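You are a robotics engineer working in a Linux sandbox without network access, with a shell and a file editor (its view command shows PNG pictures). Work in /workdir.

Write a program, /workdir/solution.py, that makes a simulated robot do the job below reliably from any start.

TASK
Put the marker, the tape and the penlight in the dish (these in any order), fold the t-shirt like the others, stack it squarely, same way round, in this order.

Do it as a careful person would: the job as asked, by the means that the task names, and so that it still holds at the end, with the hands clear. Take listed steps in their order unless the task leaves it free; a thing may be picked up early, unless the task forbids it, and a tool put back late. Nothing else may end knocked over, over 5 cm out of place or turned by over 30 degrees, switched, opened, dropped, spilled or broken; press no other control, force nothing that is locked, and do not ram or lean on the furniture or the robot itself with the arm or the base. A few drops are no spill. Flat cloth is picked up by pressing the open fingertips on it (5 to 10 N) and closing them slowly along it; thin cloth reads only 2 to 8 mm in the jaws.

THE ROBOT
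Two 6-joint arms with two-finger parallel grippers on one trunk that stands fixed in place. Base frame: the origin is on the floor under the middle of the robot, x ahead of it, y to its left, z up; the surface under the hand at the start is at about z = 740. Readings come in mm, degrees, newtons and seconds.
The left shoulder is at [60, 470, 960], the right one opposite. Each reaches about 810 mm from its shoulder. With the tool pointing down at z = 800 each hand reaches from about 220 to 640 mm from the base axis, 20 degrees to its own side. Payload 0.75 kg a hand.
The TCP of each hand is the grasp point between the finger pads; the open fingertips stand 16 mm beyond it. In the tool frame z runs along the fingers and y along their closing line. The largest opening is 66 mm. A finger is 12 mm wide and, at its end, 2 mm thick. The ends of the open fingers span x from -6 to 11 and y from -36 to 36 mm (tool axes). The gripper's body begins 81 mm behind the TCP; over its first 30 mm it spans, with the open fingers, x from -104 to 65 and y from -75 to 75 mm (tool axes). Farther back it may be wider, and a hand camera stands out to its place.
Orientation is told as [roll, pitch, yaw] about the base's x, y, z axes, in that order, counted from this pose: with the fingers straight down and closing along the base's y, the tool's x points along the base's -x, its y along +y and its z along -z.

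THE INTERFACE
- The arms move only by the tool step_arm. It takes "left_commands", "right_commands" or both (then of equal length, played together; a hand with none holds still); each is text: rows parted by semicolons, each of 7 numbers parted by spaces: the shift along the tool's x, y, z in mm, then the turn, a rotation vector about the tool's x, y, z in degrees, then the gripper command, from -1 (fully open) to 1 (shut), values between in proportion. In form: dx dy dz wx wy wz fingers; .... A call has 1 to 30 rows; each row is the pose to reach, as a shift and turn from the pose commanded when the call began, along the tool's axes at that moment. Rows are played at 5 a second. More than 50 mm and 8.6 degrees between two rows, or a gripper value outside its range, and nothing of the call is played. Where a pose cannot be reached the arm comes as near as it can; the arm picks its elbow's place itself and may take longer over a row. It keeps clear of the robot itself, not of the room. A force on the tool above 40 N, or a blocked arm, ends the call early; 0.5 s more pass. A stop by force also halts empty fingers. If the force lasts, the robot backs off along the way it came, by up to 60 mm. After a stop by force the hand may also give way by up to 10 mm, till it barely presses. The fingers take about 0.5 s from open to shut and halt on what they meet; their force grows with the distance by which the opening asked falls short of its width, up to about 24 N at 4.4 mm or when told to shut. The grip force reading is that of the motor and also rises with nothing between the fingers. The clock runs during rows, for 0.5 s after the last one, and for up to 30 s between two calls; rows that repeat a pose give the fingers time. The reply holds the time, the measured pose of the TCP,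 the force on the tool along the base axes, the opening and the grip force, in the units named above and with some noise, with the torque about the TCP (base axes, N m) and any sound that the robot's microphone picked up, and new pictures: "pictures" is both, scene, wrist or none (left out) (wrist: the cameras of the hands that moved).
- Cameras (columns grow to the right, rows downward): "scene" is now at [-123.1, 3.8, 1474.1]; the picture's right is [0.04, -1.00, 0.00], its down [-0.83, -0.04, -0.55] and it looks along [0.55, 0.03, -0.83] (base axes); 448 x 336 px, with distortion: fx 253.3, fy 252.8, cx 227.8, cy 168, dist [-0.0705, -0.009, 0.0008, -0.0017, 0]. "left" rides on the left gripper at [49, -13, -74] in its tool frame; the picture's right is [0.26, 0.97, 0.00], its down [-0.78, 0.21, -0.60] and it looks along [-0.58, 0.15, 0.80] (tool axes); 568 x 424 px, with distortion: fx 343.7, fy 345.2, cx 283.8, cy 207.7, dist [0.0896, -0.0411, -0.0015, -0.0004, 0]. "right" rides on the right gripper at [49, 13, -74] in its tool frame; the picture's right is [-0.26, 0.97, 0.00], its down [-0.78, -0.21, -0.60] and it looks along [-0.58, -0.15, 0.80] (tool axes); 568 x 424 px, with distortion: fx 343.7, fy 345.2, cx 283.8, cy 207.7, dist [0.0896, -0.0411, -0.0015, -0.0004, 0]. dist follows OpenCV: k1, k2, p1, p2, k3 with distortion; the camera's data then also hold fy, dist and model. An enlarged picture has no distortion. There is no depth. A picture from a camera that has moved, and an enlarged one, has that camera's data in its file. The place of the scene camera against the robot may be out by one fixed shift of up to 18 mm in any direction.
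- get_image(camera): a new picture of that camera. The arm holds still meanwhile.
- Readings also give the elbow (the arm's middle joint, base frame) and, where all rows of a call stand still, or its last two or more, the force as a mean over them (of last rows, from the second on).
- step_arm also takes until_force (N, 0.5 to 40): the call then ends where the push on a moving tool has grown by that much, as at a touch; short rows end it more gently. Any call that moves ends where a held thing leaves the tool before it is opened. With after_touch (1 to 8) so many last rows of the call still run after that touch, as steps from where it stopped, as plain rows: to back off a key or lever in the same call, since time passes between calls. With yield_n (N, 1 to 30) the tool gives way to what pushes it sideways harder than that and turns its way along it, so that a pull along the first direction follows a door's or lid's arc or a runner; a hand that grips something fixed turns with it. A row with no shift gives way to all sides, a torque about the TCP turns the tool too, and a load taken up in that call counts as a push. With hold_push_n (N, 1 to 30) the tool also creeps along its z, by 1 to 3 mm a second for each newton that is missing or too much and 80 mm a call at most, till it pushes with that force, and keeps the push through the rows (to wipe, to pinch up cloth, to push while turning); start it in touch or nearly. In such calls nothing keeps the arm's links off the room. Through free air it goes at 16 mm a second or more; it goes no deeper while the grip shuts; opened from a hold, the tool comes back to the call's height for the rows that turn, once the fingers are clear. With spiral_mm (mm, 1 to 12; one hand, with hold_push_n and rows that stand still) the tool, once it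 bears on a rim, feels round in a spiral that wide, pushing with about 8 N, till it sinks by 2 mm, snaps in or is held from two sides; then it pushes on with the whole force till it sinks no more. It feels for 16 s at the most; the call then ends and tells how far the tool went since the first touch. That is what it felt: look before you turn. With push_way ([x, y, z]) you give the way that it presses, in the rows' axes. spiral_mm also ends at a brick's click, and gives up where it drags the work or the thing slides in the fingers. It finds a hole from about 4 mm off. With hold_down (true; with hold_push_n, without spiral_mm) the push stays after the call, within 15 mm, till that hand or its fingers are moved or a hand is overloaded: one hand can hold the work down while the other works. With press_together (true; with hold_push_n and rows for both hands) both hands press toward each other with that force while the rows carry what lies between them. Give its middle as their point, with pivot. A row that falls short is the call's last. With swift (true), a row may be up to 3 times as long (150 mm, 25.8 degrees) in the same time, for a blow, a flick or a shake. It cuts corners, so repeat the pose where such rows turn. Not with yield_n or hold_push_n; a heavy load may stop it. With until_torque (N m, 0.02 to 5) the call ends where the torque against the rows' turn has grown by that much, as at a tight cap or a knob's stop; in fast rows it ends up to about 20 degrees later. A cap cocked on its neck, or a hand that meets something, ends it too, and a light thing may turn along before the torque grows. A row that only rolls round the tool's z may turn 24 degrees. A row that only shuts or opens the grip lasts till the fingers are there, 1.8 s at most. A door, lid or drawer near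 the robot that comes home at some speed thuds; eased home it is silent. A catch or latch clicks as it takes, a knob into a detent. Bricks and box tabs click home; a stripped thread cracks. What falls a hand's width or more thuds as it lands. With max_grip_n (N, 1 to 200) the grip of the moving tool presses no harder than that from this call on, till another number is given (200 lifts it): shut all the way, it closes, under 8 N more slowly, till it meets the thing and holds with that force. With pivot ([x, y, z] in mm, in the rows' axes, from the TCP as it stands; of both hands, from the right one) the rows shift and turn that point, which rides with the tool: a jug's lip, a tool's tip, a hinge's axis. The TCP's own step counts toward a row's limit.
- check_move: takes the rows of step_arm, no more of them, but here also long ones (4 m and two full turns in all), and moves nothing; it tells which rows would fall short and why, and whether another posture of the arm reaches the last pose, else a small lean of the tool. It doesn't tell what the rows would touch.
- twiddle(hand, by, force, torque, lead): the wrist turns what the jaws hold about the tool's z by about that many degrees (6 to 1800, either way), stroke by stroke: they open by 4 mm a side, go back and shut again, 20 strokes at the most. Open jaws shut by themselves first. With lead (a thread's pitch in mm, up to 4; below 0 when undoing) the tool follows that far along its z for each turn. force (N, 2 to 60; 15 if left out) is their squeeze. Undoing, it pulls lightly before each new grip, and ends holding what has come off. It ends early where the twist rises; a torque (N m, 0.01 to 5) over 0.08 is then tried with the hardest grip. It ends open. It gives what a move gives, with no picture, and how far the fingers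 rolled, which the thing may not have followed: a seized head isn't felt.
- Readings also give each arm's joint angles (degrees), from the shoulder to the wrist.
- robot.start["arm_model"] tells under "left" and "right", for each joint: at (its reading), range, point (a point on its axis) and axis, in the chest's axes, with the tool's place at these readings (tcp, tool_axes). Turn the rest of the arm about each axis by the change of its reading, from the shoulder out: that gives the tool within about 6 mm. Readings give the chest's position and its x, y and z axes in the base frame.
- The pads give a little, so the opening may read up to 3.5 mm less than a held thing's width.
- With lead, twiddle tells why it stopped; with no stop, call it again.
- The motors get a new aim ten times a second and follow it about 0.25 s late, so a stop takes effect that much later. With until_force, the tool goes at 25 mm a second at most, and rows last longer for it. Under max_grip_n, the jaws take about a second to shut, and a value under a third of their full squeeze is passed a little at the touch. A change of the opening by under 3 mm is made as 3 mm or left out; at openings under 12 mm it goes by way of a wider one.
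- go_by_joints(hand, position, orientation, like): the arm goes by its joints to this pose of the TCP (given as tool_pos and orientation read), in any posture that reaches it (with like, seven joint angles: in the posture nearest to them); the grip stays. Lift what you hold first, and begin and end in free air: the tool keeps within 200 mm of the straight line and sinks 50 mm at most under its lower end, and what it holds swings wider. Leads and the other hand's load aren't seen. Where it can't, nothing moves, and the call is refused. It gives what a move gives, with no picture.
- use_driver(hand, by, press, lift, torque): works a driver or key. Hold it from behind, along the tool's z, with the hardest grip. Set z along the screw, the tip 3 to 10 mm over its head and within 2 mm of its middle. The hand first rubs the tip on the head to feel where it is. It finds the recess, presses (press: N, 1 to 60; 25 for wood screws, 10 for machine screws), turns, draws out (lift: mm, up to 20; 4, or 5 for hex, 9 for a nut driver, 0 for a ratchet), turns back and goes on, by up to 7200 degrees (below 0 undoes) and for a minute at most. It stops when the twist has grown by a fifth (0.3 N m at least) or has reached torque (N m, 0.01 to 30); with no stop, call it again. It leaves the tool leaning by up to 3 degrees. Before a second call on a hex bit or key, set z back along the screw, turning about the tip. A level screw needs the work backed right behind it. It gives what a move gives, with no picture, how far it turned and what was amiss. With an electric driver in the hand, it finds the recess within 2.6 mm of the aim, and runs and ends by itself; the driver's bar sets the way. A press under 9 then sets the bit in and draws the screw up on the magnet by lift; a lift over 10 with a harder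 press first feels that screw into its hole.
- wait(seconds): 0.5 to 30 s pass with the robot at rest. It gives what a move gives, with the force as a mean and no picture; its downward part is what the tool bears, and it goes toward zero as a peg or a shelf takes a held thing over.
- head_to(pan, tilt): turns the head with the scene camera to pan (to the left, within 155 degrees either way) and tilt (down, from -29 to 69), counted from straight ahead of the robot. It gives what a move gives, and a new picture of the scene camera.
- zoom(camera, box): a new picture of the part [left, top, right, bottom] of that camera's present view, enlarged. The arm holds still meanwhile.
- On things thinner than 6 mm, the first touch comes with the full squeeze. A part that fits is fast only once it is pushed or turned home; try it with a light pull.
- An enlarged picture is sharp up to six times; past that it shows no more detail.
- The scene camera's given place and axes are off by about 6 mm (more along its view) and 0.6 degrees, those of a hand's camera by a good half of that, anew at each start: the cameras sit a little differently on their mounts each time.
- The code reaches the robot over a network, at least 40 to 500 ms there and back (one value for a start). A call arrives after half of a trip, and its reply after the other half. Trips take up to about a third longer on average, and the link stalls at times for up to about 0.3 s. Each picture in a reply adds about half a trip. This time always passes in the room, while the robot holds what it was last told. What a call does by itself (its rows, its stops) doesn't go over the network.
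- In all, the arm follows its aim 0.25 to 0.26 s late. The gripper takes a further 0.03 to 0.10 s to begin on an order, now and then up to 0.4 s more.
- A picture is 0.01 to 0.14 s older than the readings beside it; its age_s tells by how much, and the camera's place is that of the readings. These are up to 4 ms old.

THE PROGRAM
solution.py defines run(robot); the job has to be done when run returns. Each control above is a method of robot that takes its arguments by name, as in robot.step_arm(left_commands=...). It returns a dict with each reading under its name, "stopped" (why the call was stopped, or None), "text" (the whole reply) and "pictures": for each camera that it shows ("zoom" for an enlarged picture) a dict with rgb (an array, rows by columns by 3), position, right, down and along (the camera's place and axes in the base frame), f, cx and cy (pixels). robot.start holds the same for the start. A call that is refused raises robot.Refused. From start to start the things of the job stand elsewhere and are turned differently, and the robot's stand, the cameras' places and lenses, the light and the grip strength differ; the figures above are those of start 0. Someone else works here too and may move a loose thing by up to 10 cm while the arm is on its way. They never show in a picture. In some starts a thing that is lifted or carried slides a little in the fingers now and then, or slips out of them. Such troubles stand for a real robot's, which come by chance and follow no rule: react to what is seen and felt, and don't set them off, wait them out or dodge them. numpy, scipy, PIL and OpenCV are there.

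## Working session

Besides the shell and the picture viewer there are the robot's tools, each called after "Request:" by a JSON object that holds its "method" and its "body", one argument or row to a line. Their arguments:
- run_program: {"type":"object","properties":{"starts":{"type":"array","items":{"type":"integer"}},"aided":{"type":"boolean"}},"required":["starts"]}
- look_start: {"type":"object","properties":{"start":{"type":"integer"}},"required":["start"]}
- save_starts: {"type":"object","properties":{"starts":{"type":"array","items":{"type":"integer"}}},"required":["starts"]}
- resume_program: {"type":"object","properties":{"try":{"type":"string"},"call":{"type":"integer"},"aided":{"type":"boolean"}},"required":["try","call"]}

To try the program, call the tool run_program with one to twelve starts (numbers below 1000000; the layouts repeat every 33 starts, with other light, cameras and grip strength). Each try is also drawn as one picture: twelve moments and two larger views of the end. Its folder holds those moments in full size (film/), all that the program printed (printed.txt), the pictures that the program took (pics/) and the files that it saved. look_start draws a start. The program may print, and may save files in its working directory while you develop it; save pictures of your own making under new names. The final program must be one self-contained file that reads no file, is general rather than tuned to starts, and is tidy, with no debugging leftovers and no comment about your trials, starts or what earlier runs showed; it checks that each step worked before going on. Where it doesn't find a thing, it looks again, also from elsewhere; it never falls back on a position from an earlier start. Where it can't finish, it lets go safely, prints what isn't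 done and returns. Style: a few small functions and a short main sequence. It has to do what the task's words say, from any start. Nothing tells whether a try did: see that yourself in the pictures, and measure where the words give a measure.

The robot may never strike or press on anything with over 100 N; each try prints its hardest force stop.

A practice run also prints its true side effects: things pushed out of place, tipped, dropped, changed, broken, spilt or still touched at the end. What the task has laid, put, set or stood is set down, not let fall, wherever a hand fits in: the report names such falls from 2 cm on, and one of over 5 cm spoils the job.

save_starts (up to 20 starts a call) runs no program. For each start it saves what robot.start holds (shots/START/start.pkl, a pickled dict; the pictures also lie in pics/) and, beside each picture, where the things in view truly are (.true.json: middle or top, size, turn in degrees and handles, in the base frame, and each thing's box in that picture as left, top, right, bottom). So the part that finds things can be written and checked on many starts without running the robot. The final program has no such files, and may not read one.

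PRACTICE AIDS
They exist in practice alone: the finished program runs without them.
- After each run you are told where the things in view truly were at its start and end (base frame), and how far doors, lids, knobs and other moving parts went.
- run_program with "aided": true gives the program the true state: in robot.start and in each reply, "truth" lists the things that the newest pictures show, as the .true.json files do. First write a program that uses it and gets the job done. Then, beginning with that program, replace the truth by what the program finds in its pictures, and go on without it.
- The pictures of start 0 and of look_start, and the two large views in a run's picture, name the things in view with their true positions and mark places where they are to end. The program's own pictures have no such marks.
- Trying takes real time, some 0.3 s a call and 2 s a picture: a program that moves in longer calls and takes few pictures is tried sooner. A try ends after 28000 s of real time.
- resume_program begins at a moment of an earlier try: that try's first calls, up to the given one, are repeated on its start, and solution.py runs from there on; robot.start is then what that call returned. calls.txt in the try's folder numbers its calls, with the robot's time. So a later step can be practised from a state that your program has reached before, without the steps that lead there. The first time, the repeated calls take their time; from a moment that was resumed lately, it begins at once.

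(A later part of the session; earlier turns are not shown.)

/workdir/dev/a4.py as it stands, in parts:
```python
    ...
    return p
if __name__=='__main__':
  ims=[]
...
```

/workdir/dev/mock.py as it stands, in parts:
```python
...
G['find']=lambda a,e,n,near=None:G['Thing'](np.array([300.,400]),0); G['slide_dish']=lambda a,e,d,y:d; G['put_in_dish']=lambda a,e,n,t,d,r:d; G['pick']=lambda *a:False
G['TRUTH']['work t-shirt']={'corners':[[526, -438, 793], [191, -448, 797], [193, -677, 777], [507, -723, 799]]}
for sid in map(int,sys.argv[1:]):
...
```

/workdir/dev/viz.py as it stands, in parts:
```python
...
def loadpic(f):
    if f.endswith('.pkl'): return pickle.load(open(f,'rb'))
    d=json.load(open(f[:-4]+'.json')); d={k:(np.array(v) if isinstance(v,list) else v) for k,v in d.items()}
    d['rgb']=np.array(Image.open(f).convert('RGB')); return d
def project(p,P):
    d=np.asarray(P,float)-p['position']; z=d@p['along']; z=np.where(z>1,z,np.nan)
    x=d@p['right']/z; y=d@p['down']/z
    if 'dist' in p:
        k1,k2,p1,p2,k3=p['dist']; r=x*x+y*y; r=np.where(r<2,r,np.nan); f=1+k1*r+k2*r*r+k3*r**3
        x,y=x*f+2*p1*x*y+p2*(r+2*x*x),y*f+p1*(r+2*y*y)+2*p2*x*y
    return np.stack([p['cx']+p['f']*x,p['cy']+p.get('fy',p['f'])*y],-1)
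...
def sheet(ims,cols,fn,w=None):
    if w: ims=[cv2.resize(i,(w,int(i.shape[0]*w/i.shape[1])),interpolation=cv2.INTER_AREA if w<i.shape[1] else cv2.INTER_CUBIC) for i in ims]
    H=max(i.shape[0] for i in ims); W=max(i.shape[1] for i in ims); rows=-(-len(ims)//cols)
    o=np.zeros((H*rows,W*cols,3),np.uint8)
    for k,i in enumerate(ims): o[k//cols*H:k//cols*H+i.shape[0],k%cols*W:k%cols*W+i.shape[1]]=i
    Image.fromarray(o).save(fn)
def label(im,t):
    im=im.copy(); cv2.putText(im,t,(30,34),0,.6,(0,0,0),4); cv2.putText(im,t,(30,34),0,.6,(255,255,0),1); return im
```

View /workdir/dev/out/b1.png

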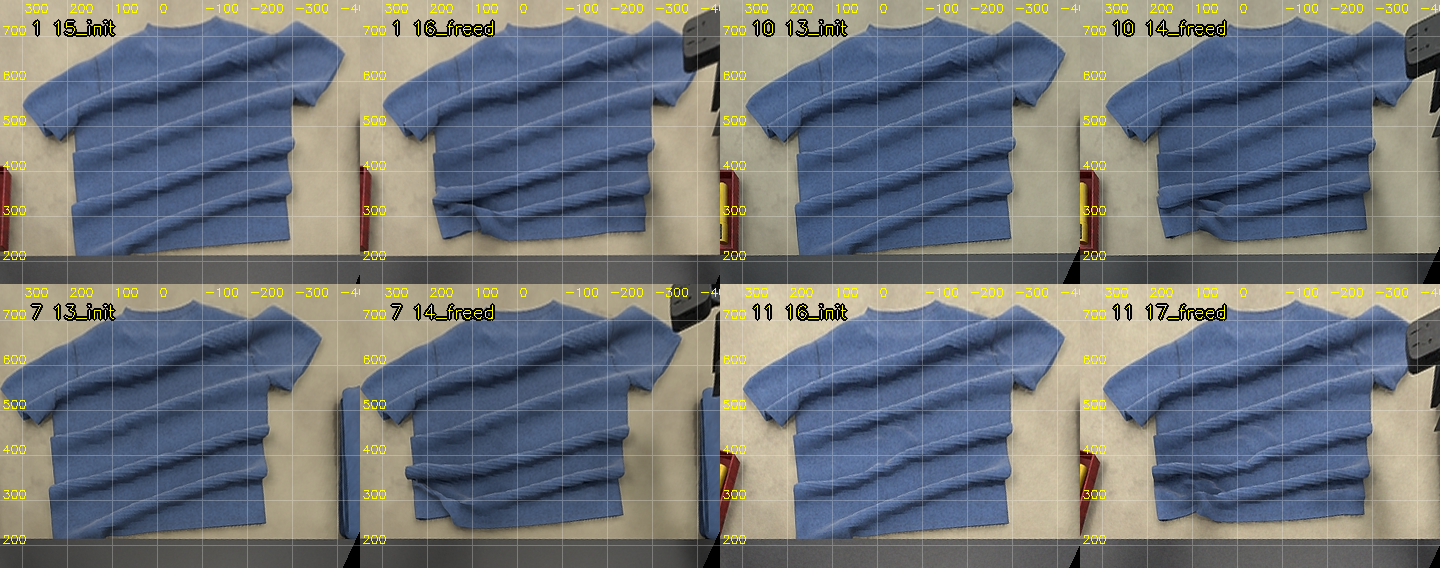

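View /workdir/dev/out/b.png

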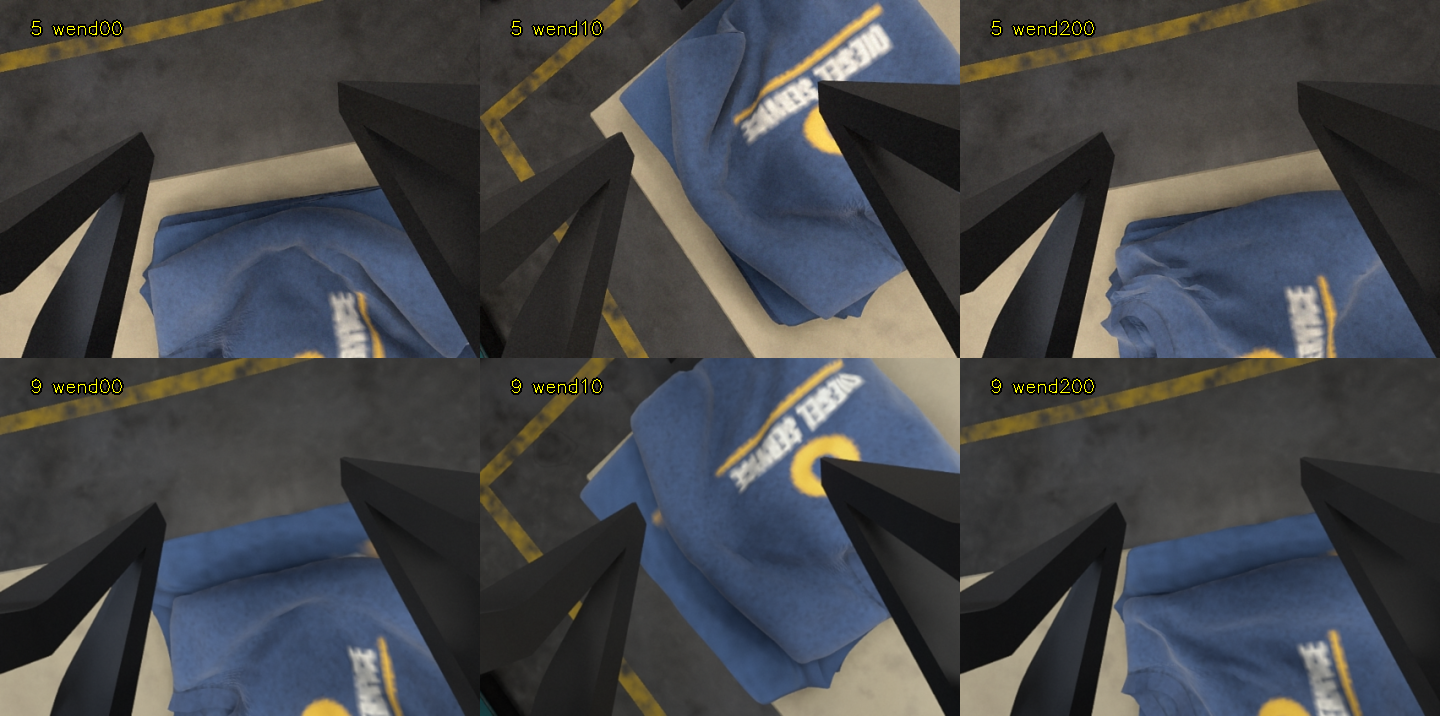

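```bash
cd /workdir; for s in 0 1 5 8 9 10 11 2 3 12 7 20; do echo -n "$s: "; grep -E "\] (pile|calib) " runs/015_start$s/log.txt | cut -c8-75 | tr '\n' ' '; echo; done; ls runs/015_start1/pics | head -30 | tr '\n' ' '; sed -n 1,40p runs/015_start1/calls.txt | cut -c1-100 | tail -22
```

```text
0: calib [ -5.5  -5.2 -14.2   0.5  -0.2  -0.4] [[-2.0, -1.0], [0.0, 1.0 pile top 776.6722110828011 pile [ 562. -586.] -0.2 [355. 279. 777.] 
1: calib [  1.5 -14.1  -1.3  -0.2   0.2   0.2] [[4.0, 0.0], [-3.0, 1.0] pile top 777.3895662585562 pile [ 559. -586.] 0.3 [355. 278. 777.] 
5: calib [ -2.5   3.3 -25.5  -0.   -0.1  -0.1] [[-2.0, -2.0], [5.0, -1. pile top 775.6849105901601 pile [ 565. -586.] -0.8 [355. 278. 776.] 
8: calib [ -9.   -4.2 -13.2  -0.1  -0.4  -0.1] [[-4.0, -2.0], [3.0, 1.0 pile top 774.5690908049639 pile [ 563. -589.] -0.9 [353. 277. 775.] 
9: calib [-4.5  5.  -6.5 -0.4  0.2  0.2] [[-0.0, 1.0], [0.0, 1.0], [-1. pile top 774.4726253163267 pile [ 563. -588.] -0.1 [354. 281. 774.] 
10: calib [  6.7  -9.1 -16.6   0.5  -0.5   0.6] [[-1.0, -2.0], [-3.0, 3. pile top 776.479986932193 pile [ 562. -586.] 0.4 [352. 279. 776.] 
11: calib [ 7.4 -6.9 -8.5  0.1 -0.1 -0.3] [[0.0, -1.0], [-0.0, 1.0], [-3 pile top 777.2771345737433 pile [ 560. -587.] -0.0 [359. 281. 777.] 
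2: calib [-6.3 16.  -4.3 -1.   0.5 -0.4] [[1.0, 2.0], [2.0, -0.0], [-1. pile top 777.3841308143025 pile [ 658. -587.] -0.0 [357. 281. 777.] 
3: calib [  4.5  -7.9 -21.6   0.    0.1   0.2] [[1.0, 5.0], [-1.0, -0.0 pile top 775.5073362918648 pile [ 654. -585.] -0.1 [351. 276. 776.] 
12: calib [-5.1  5.8 -4.1 -0.1  0.1 -0.4] [[32.0, -30.0], [0.0, 0.0], [- pile top 776.5766716019256 pile [ 612. -539.] -0.4 [360. 280. 777.] 
7: calib [10.2  5.2  2.2  0.1 -0.3  0.1] [[1.0, 0.0], [-1.0, -1.0], [-1 pile top 776.3762573601975 pile [ 560. -536.] -0.1 [353. 279. 776.] 
20: calib [ -6.6 -14.  -12.    0.4  -0.    0.9] [[-1.0, -1.0], [-7.0, 1. pile top 774.0668734676657 pile [ 559. -641.] 0.0 [357. 283. 774.] 
000_left.json 000_left.png 000_right.json 000_right.png 000_scene.json 000_scene.png 001_scene.json 001_scene.png 003_zoom.json 003_zoom.png 004_zoom.json 004_zoom.png 007_zoom.json 007_zoom.png 008_zoom.json 008_zoom.png 010_zoom.json 010_zoom.png 011_zoom.json 011_zoom.png 014_zoom.json 014_zoom.png 015_zoom.json 015_zoom.png 017_zoom.json 017_zoom.png 026_right.json 026_right.png 028_right.json 028_right.png 19 27.9 s step_arm
20 31.4 s step_arm
21 31.7 s get_image
22 33.2 s step_arm
23 33.5 s get_image
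24 37.0 s step_arm
25 38.0 s step_arm
26 39.0 s step_arm
27 40.0 s step_arm
28 41.0 s step_arm
29 43.6 s step_arm
30 43.9 s get_image
31 45.3 s step_arm
32 45.6 s get_image
33 49.1 s step_arm
34 49.3 s zoom
35 51.0 s step_arm
36 51.2 s zoom
37 52.5 s step_arm
38 52.8 s zoom
39 54.0 s step_arm
40 54.3 s zoom
```

```bash
cd /workdir/dev; python3 - <<'E'
from viz import *
ims=[]
def chroma(rgb):
    f=cv2.GaussianBlur(rgb.astype(np.float32),(0,0),1.2)+1
    r=f[...,0]/f[...,2]; m=np.median(r[(r<.8)&(f[...,2]>50)])
    return cv2.applyColorMap(np.clip((r-m)*1100+128,0,255).astype(np.uint8),cv2.COLORMAP_TURBO)[...,::-1]
for s,n in ((5,'wend10'),(9,'wend10'),(8,'wend10'),(20,'wend10'),(5,'end'),(9,'end'),(8,'end'),(20,'end')):
    p=loadpic(glob.glob(f'../runs/015_start{s}/*_{n}.pkl')[0]); ims.append(label(cv2.resize(chroma(p['rgb']),(360,270),interpolation=cv2.INTER_AREA),f'{s} {n}'))
for s,n in ((5,'end'),(9,'end'),(8,'end'),(20,'end')):
    p=loadpic(glob.glob(f'../runs/015_start{s}/*_{n}.pkl')[0]); ims.append(cv2.resize(p['rgb'],(360,270),interpolation=cv2.INTER_AREA))
sheet(ims,4,'out/b.png')
E
```

```text
(no output)
```

View /workdir/dev/out/b.png

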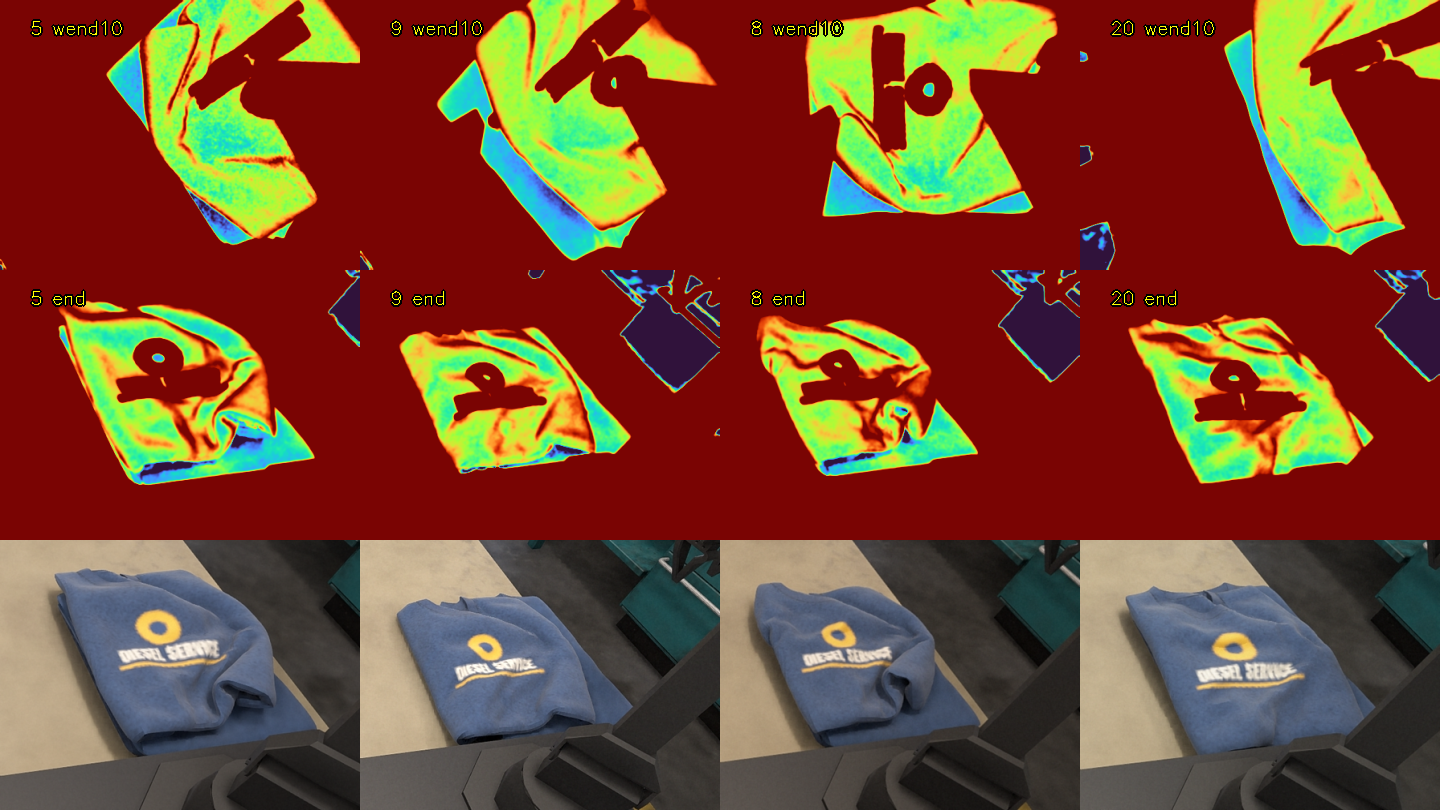

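```bash
cd /workdir/dev; cat > p2.py <<'E'
from viz import *
from scipy import ndimage
def top_view(p,cx,cy,z=790):
    x,y=np.meshgrid(np.arange(cx+260,cx-260,-2.),np.arange(cy+220,cy-220,-2.),indexing='ij')
    px=np.nan_to_num(project(p,np.dstack([x,y,x*0+z])),nan=-9).astype(np.float32)
    return cv2.remap(cv2.GaussianBlur(p['rgb'].astype(np.float32),(0,0),1),px,None,cv2.INTER_LINEAR),x,y
def seg(rgb):
    grey=(rgb[...,0]+1)/(rgb[...,2]+1)
    blue=(grey<0.8)&(rgb[...,2]>rgb[...,1]*1.12)
    lab,n=ndimage.label(blue); stack=ndimage.binary_fill_holes(lab==np.argmax(np.bincount(lab[lab>0])))
    depth=ndimage.distance_transform_edt(stack)
    core=depth>0.6*depth.max()
    ref=np.median(grey[blue&(depth>12)])
    bare=np.zeros_like(stack)
    for t in (0,.012,.024,.036):
        lab,n=ndimage.label(stack&(grey<ref-t))
        for k in np.unique(lab[(depth<3.5)&(lab>0)]):
            part=lab==k
            if np.median(grey[part])<ref-.022 and not (part&core).any(): bare|=part
    shirt=cv2.morphologyEx((stack&~bare).astype(np.uint8),cv2.MORPH_OPEN,cv2.getStructuringElement(cv2.MORPH_ELLIPSE,(9,9)))>0
    return stack,shirt,ref
if __name__=='__main__':
    run=sys.argv[1]; ims=[]
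    for s in sys.argv[2].split(','):
        for n in sys.argv[3].split(','):
            for f in glob.glob(f'../runs/{run}_start{s}/*_{n}.pkl'):
                p=loadpic(f); nm=n[1:-2] if run=='015' else n[1:]
                g=sorted(glob.glob(f'../runs/{run}_start{s}/*_{nm}.pkl')); T=loadpic(g[0])['TRUTH']; c=T['pile'][0]
                rgb,x,y=top_view(p,c[0],c[1]); stack,shirt,ref=seg(rgb); im=np.clip(rgb*1.3,0,255).astype(np.uint8)
                for m,col in ((stack,(255,255,0)),(shirt,(255,0,0))): cv2.drawContours(im,cv2.findContours(m.astype(np.uint8),0,1)[0],-1,col,1)
                for q in T['work t-shirt']['corners']: cv2.circle(im,(int((c[1]+220-q[1])/2),int((c[0]+260-q[0])/2)),3,(0,255,0),-1)
                cv2.rectangle(im,(110-71,130-93),(110+71,130+93),(255,255,255),1)
                cv2.putText(im,f'{s} {n} {ref:.2f}',(2,12),0,.45,(255,255,0),1); ims.append(im)
    sheet(ims,6,'out/b.png',240)
E
python3 p2.py 015 5,8,9,11,2,7,20,1 wend10,wend11,wend200
```

```text
(no output)
```

View /workdir/dev/out/b.png

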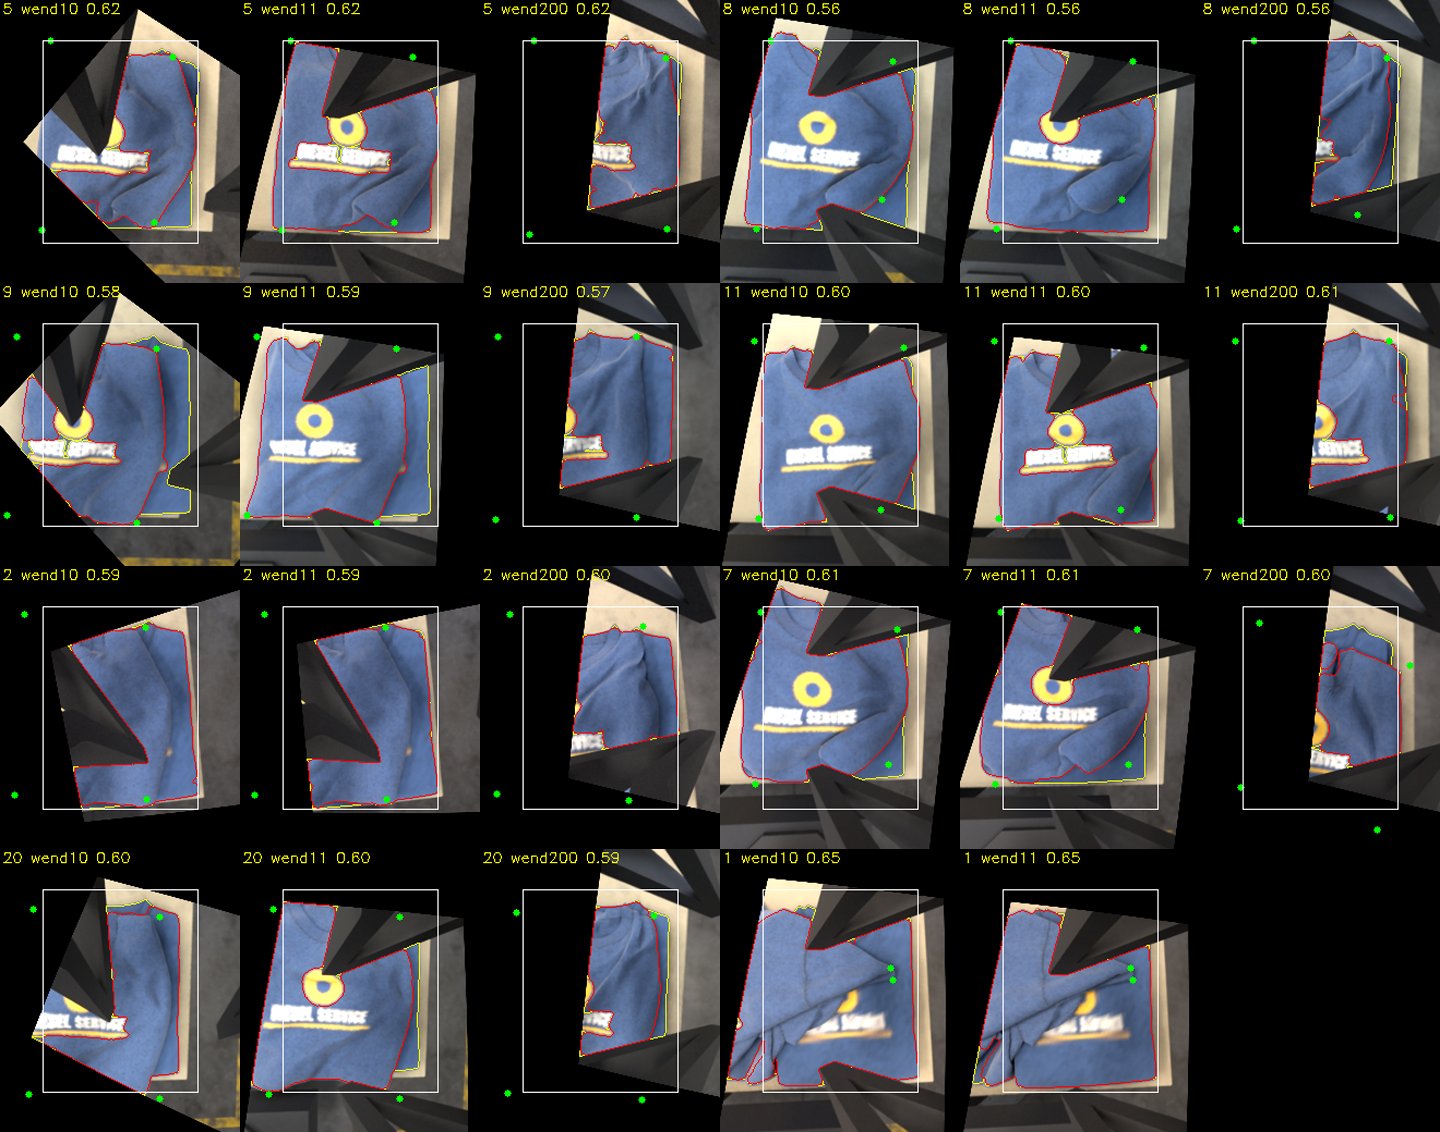

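```bash
cd /workdir; ls; ls dev dev/src; wc -l dev/src/*; cat dev/src/dev_head.py dev/src/a_base.py
```

```text
__pycache__
dev
pics
runs
shots
solution.py
start0
dev:
a1.py
a2.py
a3.py
a4.py
a5.py
a6.py
a7.py
a8.py
build.sh
d1.py
e1.py
e2.py
e3.py
e4.py
e5.py
e6.py
ids.py
lib0.py
mock.py
mont.py
out
p1.py
p2.py
seq.py
src
src_014
t1.py
var.py
viz.py

dev/src:
a_base.py
b_items.py
c_cloth.py
d_main.py
dev_head.py
  336 dev/src/a_base.py
  156 dev/src/b_items.py
  291 dev/src/c_cloth.py
   33 dev/src/d_main.py
   17 dev/src/dev_head.py
  833 total
import pickle, time, builtins
LOG = open('log.txt', 'w'); TRUTH = {}; COUNT = [0]; T0 = time.time(); K = {}
def note(*a): builtins.print('[%4d]' % (time.time() - T0), *a, file=LOG, flush=True)
def keep(name, pic):
    pickle.dump({**pic, 'TRUTH': dict(TRUTH)}, open('%02d_%s.pkl' % (COUNT[0], name), 'wb')); COUNT[0] += 1
def truths(reply):
    TRUTH.update({t['name']: t for t in reply['truth'] if 'centre' in t and t['name'] != 'folded t-shirt'})
    pile = [t for t in reply['truth'] if t['name'] == 'folded t-shirt']
    if pile: TRUTH['pile'] = [[int(c) for c in t.get('centre', t.get('top', [0]))] + [t.get('yaw')] for t in pile]
def state(name, eyes, wide=False):
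    if wide: eyes.look((400, -30, 800), (300, 400))
    keep(name, eyes.last); t = TRUTH.get('work t-shirt', {})
    note(name, {k[:3]: [[int(c) for c in p] for p in t[k]] if k in ('own_corners', 'corners') else t[k] for k in ('own_corners', 'neck', 'top_z', 'corners') if k in t}, TRUTH.get('pile'))
BASE = dict(hw=185, W=44, out=8, land=98, apex=-15, run=30, lean=-35, endz=22, slack=30, ahead=4, more=4, gap=-5, turn_d=180, arc=65, back=430, taut='force', tf=8, relax=2,
            cuff_l=208, cuff_r=178, tw=50, endw=22, endh=23, inset=45, fyaw=0, fw=34, ff=7)
def variant(robot):
    return {**BASE, **VAR.get('all', {}), **VAR.get(IDS.get(tuple(robot.start['left_tool_pos'])), {})}
"""Puts the marker, the tape and the penlight in the dish, folds the t-shirt and stacks it.

The t-shirt lies face down. Its hem is folded up to the shoulders and its left side is folded in;
it is then drawn up to the pile and its right side is folded by turning it over onto the pile,
which leaves it face up with the collar on the far side. Lengths are in mm, angles in degrees.
"""
import math
import re
from collections import namedtuple

import cv2
import numpy as np
from scipy.optimize import least_squares
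from scipy.spatial.transform import Rotation

TABLE = 740.0
SIDE = {'left': 1, 'right': -1}
DOWN = np.diag([-1.0, 1.0, -1.0])      # tool axes with the fingers straight down
TIP = np.array([2.5, 0.0, 16.0])       # middle of the fingertips in the tool frame
TIP_EDGE = np.array([6.0, 0.0, 0.0])   # from there to the corner that the head sees
OPEN, SHUT = 66.0, 0.0
ARM_LENGTH = 585.0                     # from the shoulder to the wrist, nearly stretched
TRUNK_CLEARANCE = 262.0                # nearer than this x the hand has to lean back

# Hue range (OpenCV) and least saturation; length, width and height.
COLOURS = {'dish': (-8, 5, 120), 'penlight': (7, 15, 120), 'marker': (18, 32, 125),
           'tape': (45, 85, 60), 'cloth': (98, 125, 48)}
SIZES = {'dish': (170, 140, 30), 'penlight': (96, 30, 19), 'marker': (127, 19, 20), 'tape': (55, 52, 26)}
# Places in the dish: along it, across it, and the turn against it.
SLOTS = {'tape': (45, 3, 0), 'penlight': (-24, 39, 0), 'marker': (0, -41, 0)}

Thing = namedtuple('Thing', 'centre yaw')


class Failed(Exception):
    """A step could not be done."""


# ---------------------------------------------------------------- geometry

def heading(angle):
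    return np.array([math.cos(math.radians(angle)), math.sin(math.radians(angle))])


def bearing(vector):
    return math.degrees(math.atan2(vector[1], vector[0]))


def nearest_turn(angle, wanted, period=180):
    return (angle - wanted + period / 2) % period - period / 2 + wanted


def at(xy, z):
    return np.array([xy[0], xy[1], z], float)


def leaned(axes, lean, toward):
    """The tool tilted so that its fingers point by `lean` toward the bearing `toward`."""
    return Rotation.from_rotvec(lean * at(heading(toward - 90), 0), degrees=True).as_matrix() @ axes


def tool(yaw, lean=0, toward=0):
    """Tool axes with the fingers closing across the bearing `yaw`."""
    return leaned(Rotation.from_euler('z', yaw, degrees=True).as_matrix() @ DOWN, lean, toward)


def shoulder(hand):
    return np.array([60.0, 470.0 * SIDE[hand], 960.0])


def outward(hand, point):
    return bearing(point[:2] - shoulder(hand)[:2])


def stretch(hand, tip, axes):
    return np.linalg.norm(tip - 208 * axes[:, 2] - shoulder(hand))


def reaching(hand, tip, axes, toward=None):
    """The axes, tilted outward no more than it takes to reach the point."""
    toward = outward(hand, tip) if toward is None else toward
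    for lean in range(80):
        if stretch(hand, tip, leaned(axes, lean, toward)) <= ARM_LENGTH:
            return leaned(axes, lean, toward)
    return leaned(axes, 45, toward)


def level(hand, tip, yaw):
    """Axes that close across `yaw` with both fingertips at one height, wherever that can be."""
    yaw = nearest_turn(yaw, outward(hand, tip))
    back = np.clip((TRUNK_CLEARANCE + 20 - tip[0]) * 0.3, 0, 18)
    return reaching(hand, tip, tool(yaw, back, 180), yaw)


def lowest(axes, opening):
    """How far the lowest corner of the fingertips stands under their middle."""
    return 8.5 * abs(axes[2, 0]) + (opening / 2 + 2) * abs(axes[2, 1])


class Frame:
    """A t-shirt's axes on the table: d runs from the neck to the hem, w to the left."""

    def __init__(self, neck, yaw):
        self.neck, self.yaw = np.array(neck, float), yaw
        self.up, self.left = heading(yaw), heading(yaw + 90)

    def __call__(self, d, w, z=TABLE):
        return at(self.neck - d * self.up + w * self.left, z)

    def measure(self, points):
        offset = np.asarray(points)[..., :2] - self.neck
        return -offset @ self.up, offset @ self.left


# ---------------------------------------------------------------- arms

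class Arms:
    """Moves the fingertips through way points (tip, axes, opening); None keeps a value."""

    def __init__(self, robot):
        self.robot, self.reply = robot, robot.start
        self.aim = {hand: (self.tip(hand), self.axes(hand), OPEN) for hand in SIDE}

    def axes(self, hand):
        return Rotation.from_euler('xyz', self.reply[hand + '_orientation'], degrees=True).as_matrix() @ DOWN

    def tip(self, hand):
        return np.array(self.reply[hand + '_tool_pos']) + self.axes(hand) @ TIP

    def width(self, hand):
        return self.reply[hand + '_width']

    def plan(self, ways, step):
        """Rows that lead through the way points, as many for one hand as for the other."""
        poses = {hand: [self.aim[hand]] for hand in ways}
        for goals in zip(*ways.values()):
            legs = {}
            for hand, goal in zip(ways, goals):
                begin = poses[hand][-1]
                end = [b if g is None else g for b, g in zip(begin, (*goal, None, None))]
                legs[hand] = begin, end, Rotation.from_matrix(begin[1].T @ end[1]).as_rotvec()
            count = math.ceil(max(max(np.linalg.norm(end[0] - begin[0]) / step, np.linalg.norm(turn) / 0.14, 1)
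                                  for begin, end, turn in legs.values()) - 1e-6)
            for hand, (begin, end, turn) in legs.items():
                poses[hand] += [(begin[0] + f * (end[0] - begin[0]),
                                 begin[1] @ Rotation.from_rotvec(f * turn).as_matrix(),
                                 begin[2] + f * (end[2] - begin[2])) for f in np.linspace(0, 1, count + 1)[1:]]
        return {hand: rows[1:] for hand, rows in poses.items()}

    def move(self, ways, step=47, hold=0):
        """Returns whether the way was played to its end; rows that fall short are passed over."""
        ways = {hand: rows + rows[-1:] * hold for hand, rows in self.plan(ways, step).items()}
        for _ in range(8):
            poses = self.plan(ways, step)
            played = self.play({hand: rows[:30] for hand, rows in poses.items()})
            ways = {hand: rows[played:] for hand, rows in poses.items() if rows[played:]}
            if self.reply['stopped'] or not ways:
                break
        return not self.reply['stopped'] and not ways

    def play(self, poses, **options):
        """Sends one call and returns how many of its rows were played: it ends at a row that falls short."""
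        commands = {}
        for hand, rows in poses.items():
            tip0, axes0, _ = self.aim[hand]
            commands[hand + '_commands'] = '; '.join(' '.join('%.3f' % value for value in (
                *(axes0.T @ (tip - axes @ TIP - tip0) + TIP),
                *Rotation.from_matrix(axes0.T @ axes).as_rotvec(degrees=True),
                1 - 2 * opening / OPEN)) for tip, axes, opening in rows)
        self.reply = self.robot.step_arm(**commands, **options)
        short = re.search(r'out of reach\D*(\d+)', self.reply['text'])
        played = int(short[1]) if short else len(rows)
        if self.reply['stopped'] or short: note('STOP', self.reply['t'], self.reply['stopped'], len(rows), [l[:250] for l in self.reply['text'].split('\n') if 'out of reach' in l], {h: (np.round(poses[h][played - 1][0]), np.round(self.tip(h) - poses[h][played - 1][0])) for h in poses})  # dev
        for hand, rows in poses.items():
            tip, axes, opening = rows[played - 1]
            if self.reply['stopped'] or (short and np.linalg.norm(self.tip(hand) - tip) > 12):
                tip, axes = self.tip(hand), self.axes(hand)
            self.aim[hand] = tip, axes, opening
        return played

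    def approach(self, tips, step=14):
        """Goes the rest of the way from where the soft joints have really got to."""
        return self.move({hand: [(self.aim[hand][0] + tip - self.tip(hand),)] for hand, tip in tips.items()}, step, 1)

    def shift(self, hands, *offsets, step=47):
        return self.move({hand: [(self.aim[hand][0] + offset,) for offset in offsets] for hand in hands}, step)

    def feel(self, offsets, force):
        """Moves the hands slowly by their offsets until the push on one has grown by `force`."""
        ways = {hand: [(self.aim[hand][0] + offset,)] for hand, offset in offsets.items()}
        self.play(self.plan(ways, 5), until_force=force)

    def grip(self, hands, opening):
        return self.move({hand: [(None, None, opening)] for hand in hands}, hold=1)

    def rise(self, hands, *offsets):
        """Like shift, but the empty hands tilt outward where they would come near full stretch."""
        return self.move({hand: [(self.aim[hand][0] + offset, reaching(hand, self.aim[hand][0] + offset, self.aim[hand][1]))
                                 for offset in offsets] for hand in hands})

    def park(self, hands=SIDE):
        """Raises the hands and takes them out of the head's view."""
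        for _ in range(3):
            ways = {}
            for hand in hands:
                tip, axes, _ = self.aim[hand]
                above = at(tip + 0.08 * (shoulder(hand) - tip), max(tip[2], 900))
                ways[hand] = [(above, reaching(hand, above, axes)), (at((330, 660 * SIDE[hand]), 1070), tool(0))]
            if self.move(ways):
                return
        raise Failed('the hands could not be taken clear')


# ---------------------------------------------------------------- eyes

def project(picture, points):
    offset = np.asarray(points, float) - picture['position']
    depth = offset @ picture['along']
    return np.stack([picture['cx'] + picture['f'] * (offset @ picture['right']) / depth,
                     picture['cy'] + picture['f'] * (offset @ picture['down']) / depth], -1)


def on_plane(picture, pixels, z):
    slopes = (np.reshape(pixels, (-1, 2)) - [picture['cx'], picture['cy']]) / picture['f']
    rays = slopes @ np.array([picture['right'], picture['down']]) + picture['along']
    return (picture['position'] + rays * (z - picture['position'][2]) / rays[:, 2:])[:, :2].astype(np.float32)


def corrected(picture, error):
    """The picture with its camera shifted by error[:3] and turned by error[3:]."""
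    turn = Rotation.from_rotvec(error[3:], degrees=True)
    return {**picture, 'position': picture['position'] + error[:3],
            **{axis: turn.apply(picture[axis]) for axis in ('right', 'down', 'along')}}


def patches(mask):
    """Outlines of a mask's patches, the largest first."""
    mask = cv2.morphologyEx(mask.astype(np.uint8), cv2.MORPH_OPEN, np.ones((3, 3), np.uint8))
    outlines = cv2.findContours(mask, cv2.RETR_EXTERNAL, cv2.CHAIN_APPROX_NONE)[0]
    return sorted((o for o in outlines if cv2.contourArea(o) > 30), key=cv2.contourArea, reverse=True)


def coloured(picture, name):
    hsv = cv2.cvtColor(cv2.GaussianBlur(picture['rgb'], (0, 0), 0.8), cv2.COLOR_RGB2HSV).astype(int)
    low, high, saturation = COLOURS[name]
    return patches(((hsv[..., 0] - low) % 180 <= high - low) & (hsv[..., 1] >= saturation) & (hsv[..., 2] > 40))


def footprint(picture, outline, base, height):
    """What a block stands on: the overlap of its outline as cast on its bottom and on its top."""
    area, overlap = cv2.intersectConvexConvex(*(
        cv2.convexHull(on_plane(picture, outline, base + part * height)) for part in (0.12, 0.88)))
    if area < 150:
        return None
    centre, sides, yaw = cv2.minAreaRect(overlap)
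    return Thing(np.array(centre), yaw if sides[0] >= sides[1] else yaw + 90), np.array(sorted(sides)[::-1])


def spot_thing(picture, name, base=TABLE, tolerance=1.0):
    """The patch of the thing's colour that has its size, if there is one."""
    *sides, height = SIZES[name]
    slack = 9 + 0.12 * np.array(sides)
    prints = filter(None, (footprint(picture, outline, base, height) for outline in coloured(picture, name)))
    misfit, thing = min(((max(abs(size - sides) / slack), thing) for thing, size in prints),
                        key=lambda pair: pair[0], default=(2, None))
    return thing if misfit < tolerance else None


def spot_fingertip(picture, tip, axes):
    """The pixel where the dark, shut fingers end."""
    rgb = cv2.GaussianBlur(picture['rgb'], (0, 0), 1).astype(int)
    expected = project(picture, tip)
    along = expected - project(picture, tip - 30 * axes[:, 2])
    along /= np.linalg.norm(along)
    scale = picture['f'] / np.linalg.norm(tip - picture['position'])
    offset = (np.dstack(np.indices(rgb.shape[:2])[::-1]) - expected) / scale
    window = np.linalg.norm(offset, axis=2) < 45
    dark = (rgb.max(2) < 0.55 * np.percentile(rgb.max(2), 60)) & (np.ptp(rgb, axis=2) < 18)
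    outlines = patches(dark & window)
    if not outlines:
        return None
    pixels = outlines[0][:, 0]
    return pixels[pixels @ along > (pixels @ along).max() - 2].mean(0)


class Eyes:
    """Enlarged pictures of the head camera, with its place corrected against the fingertips."""

    def __init__(self, robot):
        self.robot, self.error = robot, np.zeros(6)
        self.view = robot.head_to(pan=-8, tilt=50)['pictures']['scene']

    def look(self, centre, radius):
        """A picture of what lies within `radius` (one number, or along x and y) of a point."""
        corners = [np.array(centre) + at(np.array([a, b]) * radius, 0) for a in (-1, 1) for b in (-1, 1)]
        pixels = project(self.view, corners)
        size = self.view['rgb'].shape[1::-1]
        box = [*np.clip(pixels.min(0), 0, size), *np.clip(pixels.max(0), 0, size)]
        picture = self.robot.zoom(camera='scene', box=[int(edge) for edge in box])
        if 'truth' in picture: truths(picture)  # dev
        self.last = corrected(picture['pictures']['zoom'], self.error); return self.last  # dev
        return corrected(picture['pictures']['zoom'], self.error)

    def calibrate(self, arms):
        sightings = []

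        def misses(error):
            return np.array([(project(corrected(picture, error), tip) - pixel) * 900 / picture['f']
                             for picture, tip, pixel in sightings])

        for places in (((520, 330, 805), (390, -580, 830)), ((510, 140, 815), (540, -290, 810)),
                       ((340, 80, 815), (330, -200, 815)), ((340, 300, 810), (440, -220, 815))):
            arms.move({hand: [(np.add(place, (0, 0, 40)), tool(0), SHUT), (np.array(place, float),)]
                       for hand, place in zip(SIDE, places)}, hold=1)
            for hand in SIDE:
                tip = arms.tip(hand) + arms.axes(hand) @ TIP_EDGE
                picture = self.look(tip, 70)
                pixel = spot_fingertip(picture, tip, arms.axes(hand))
                if pixel is not None:
                    sightings.append((picture, tip, pixel))
        if len(sightings) < 4:
            raise Failed('the head camera does not see the fingertips')
        self.error = least_squares(lambda e: np.r_[misses(e).ravel() / 2, e[:3] / 12, e[3:] / 0.5],
                                   np.zeros(6), loss='soft_l1').x
        note('calib', np.round(self.error, 1), np.round(misses(self.error)).tolist())  # dev
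        if np.median(np.linalg.norm(misses(self.error), axis=1)) > 8:
            raise Failed('the head camera and the arms disagree')

    def search(self, name, near=None):
        """Looks for a thing where it was last, then part by part over the table."""
        parts = [(x, y, TABLE) for y in (380, -330, 20, -620) for x in (370, 680)]
        for centre in ([at(near, TABLE)] if near is not None else []) + parts:
            thing = spot_thing(self.look(centre, (230, 260)), name)
            if thing:
                return thing
        return None
```

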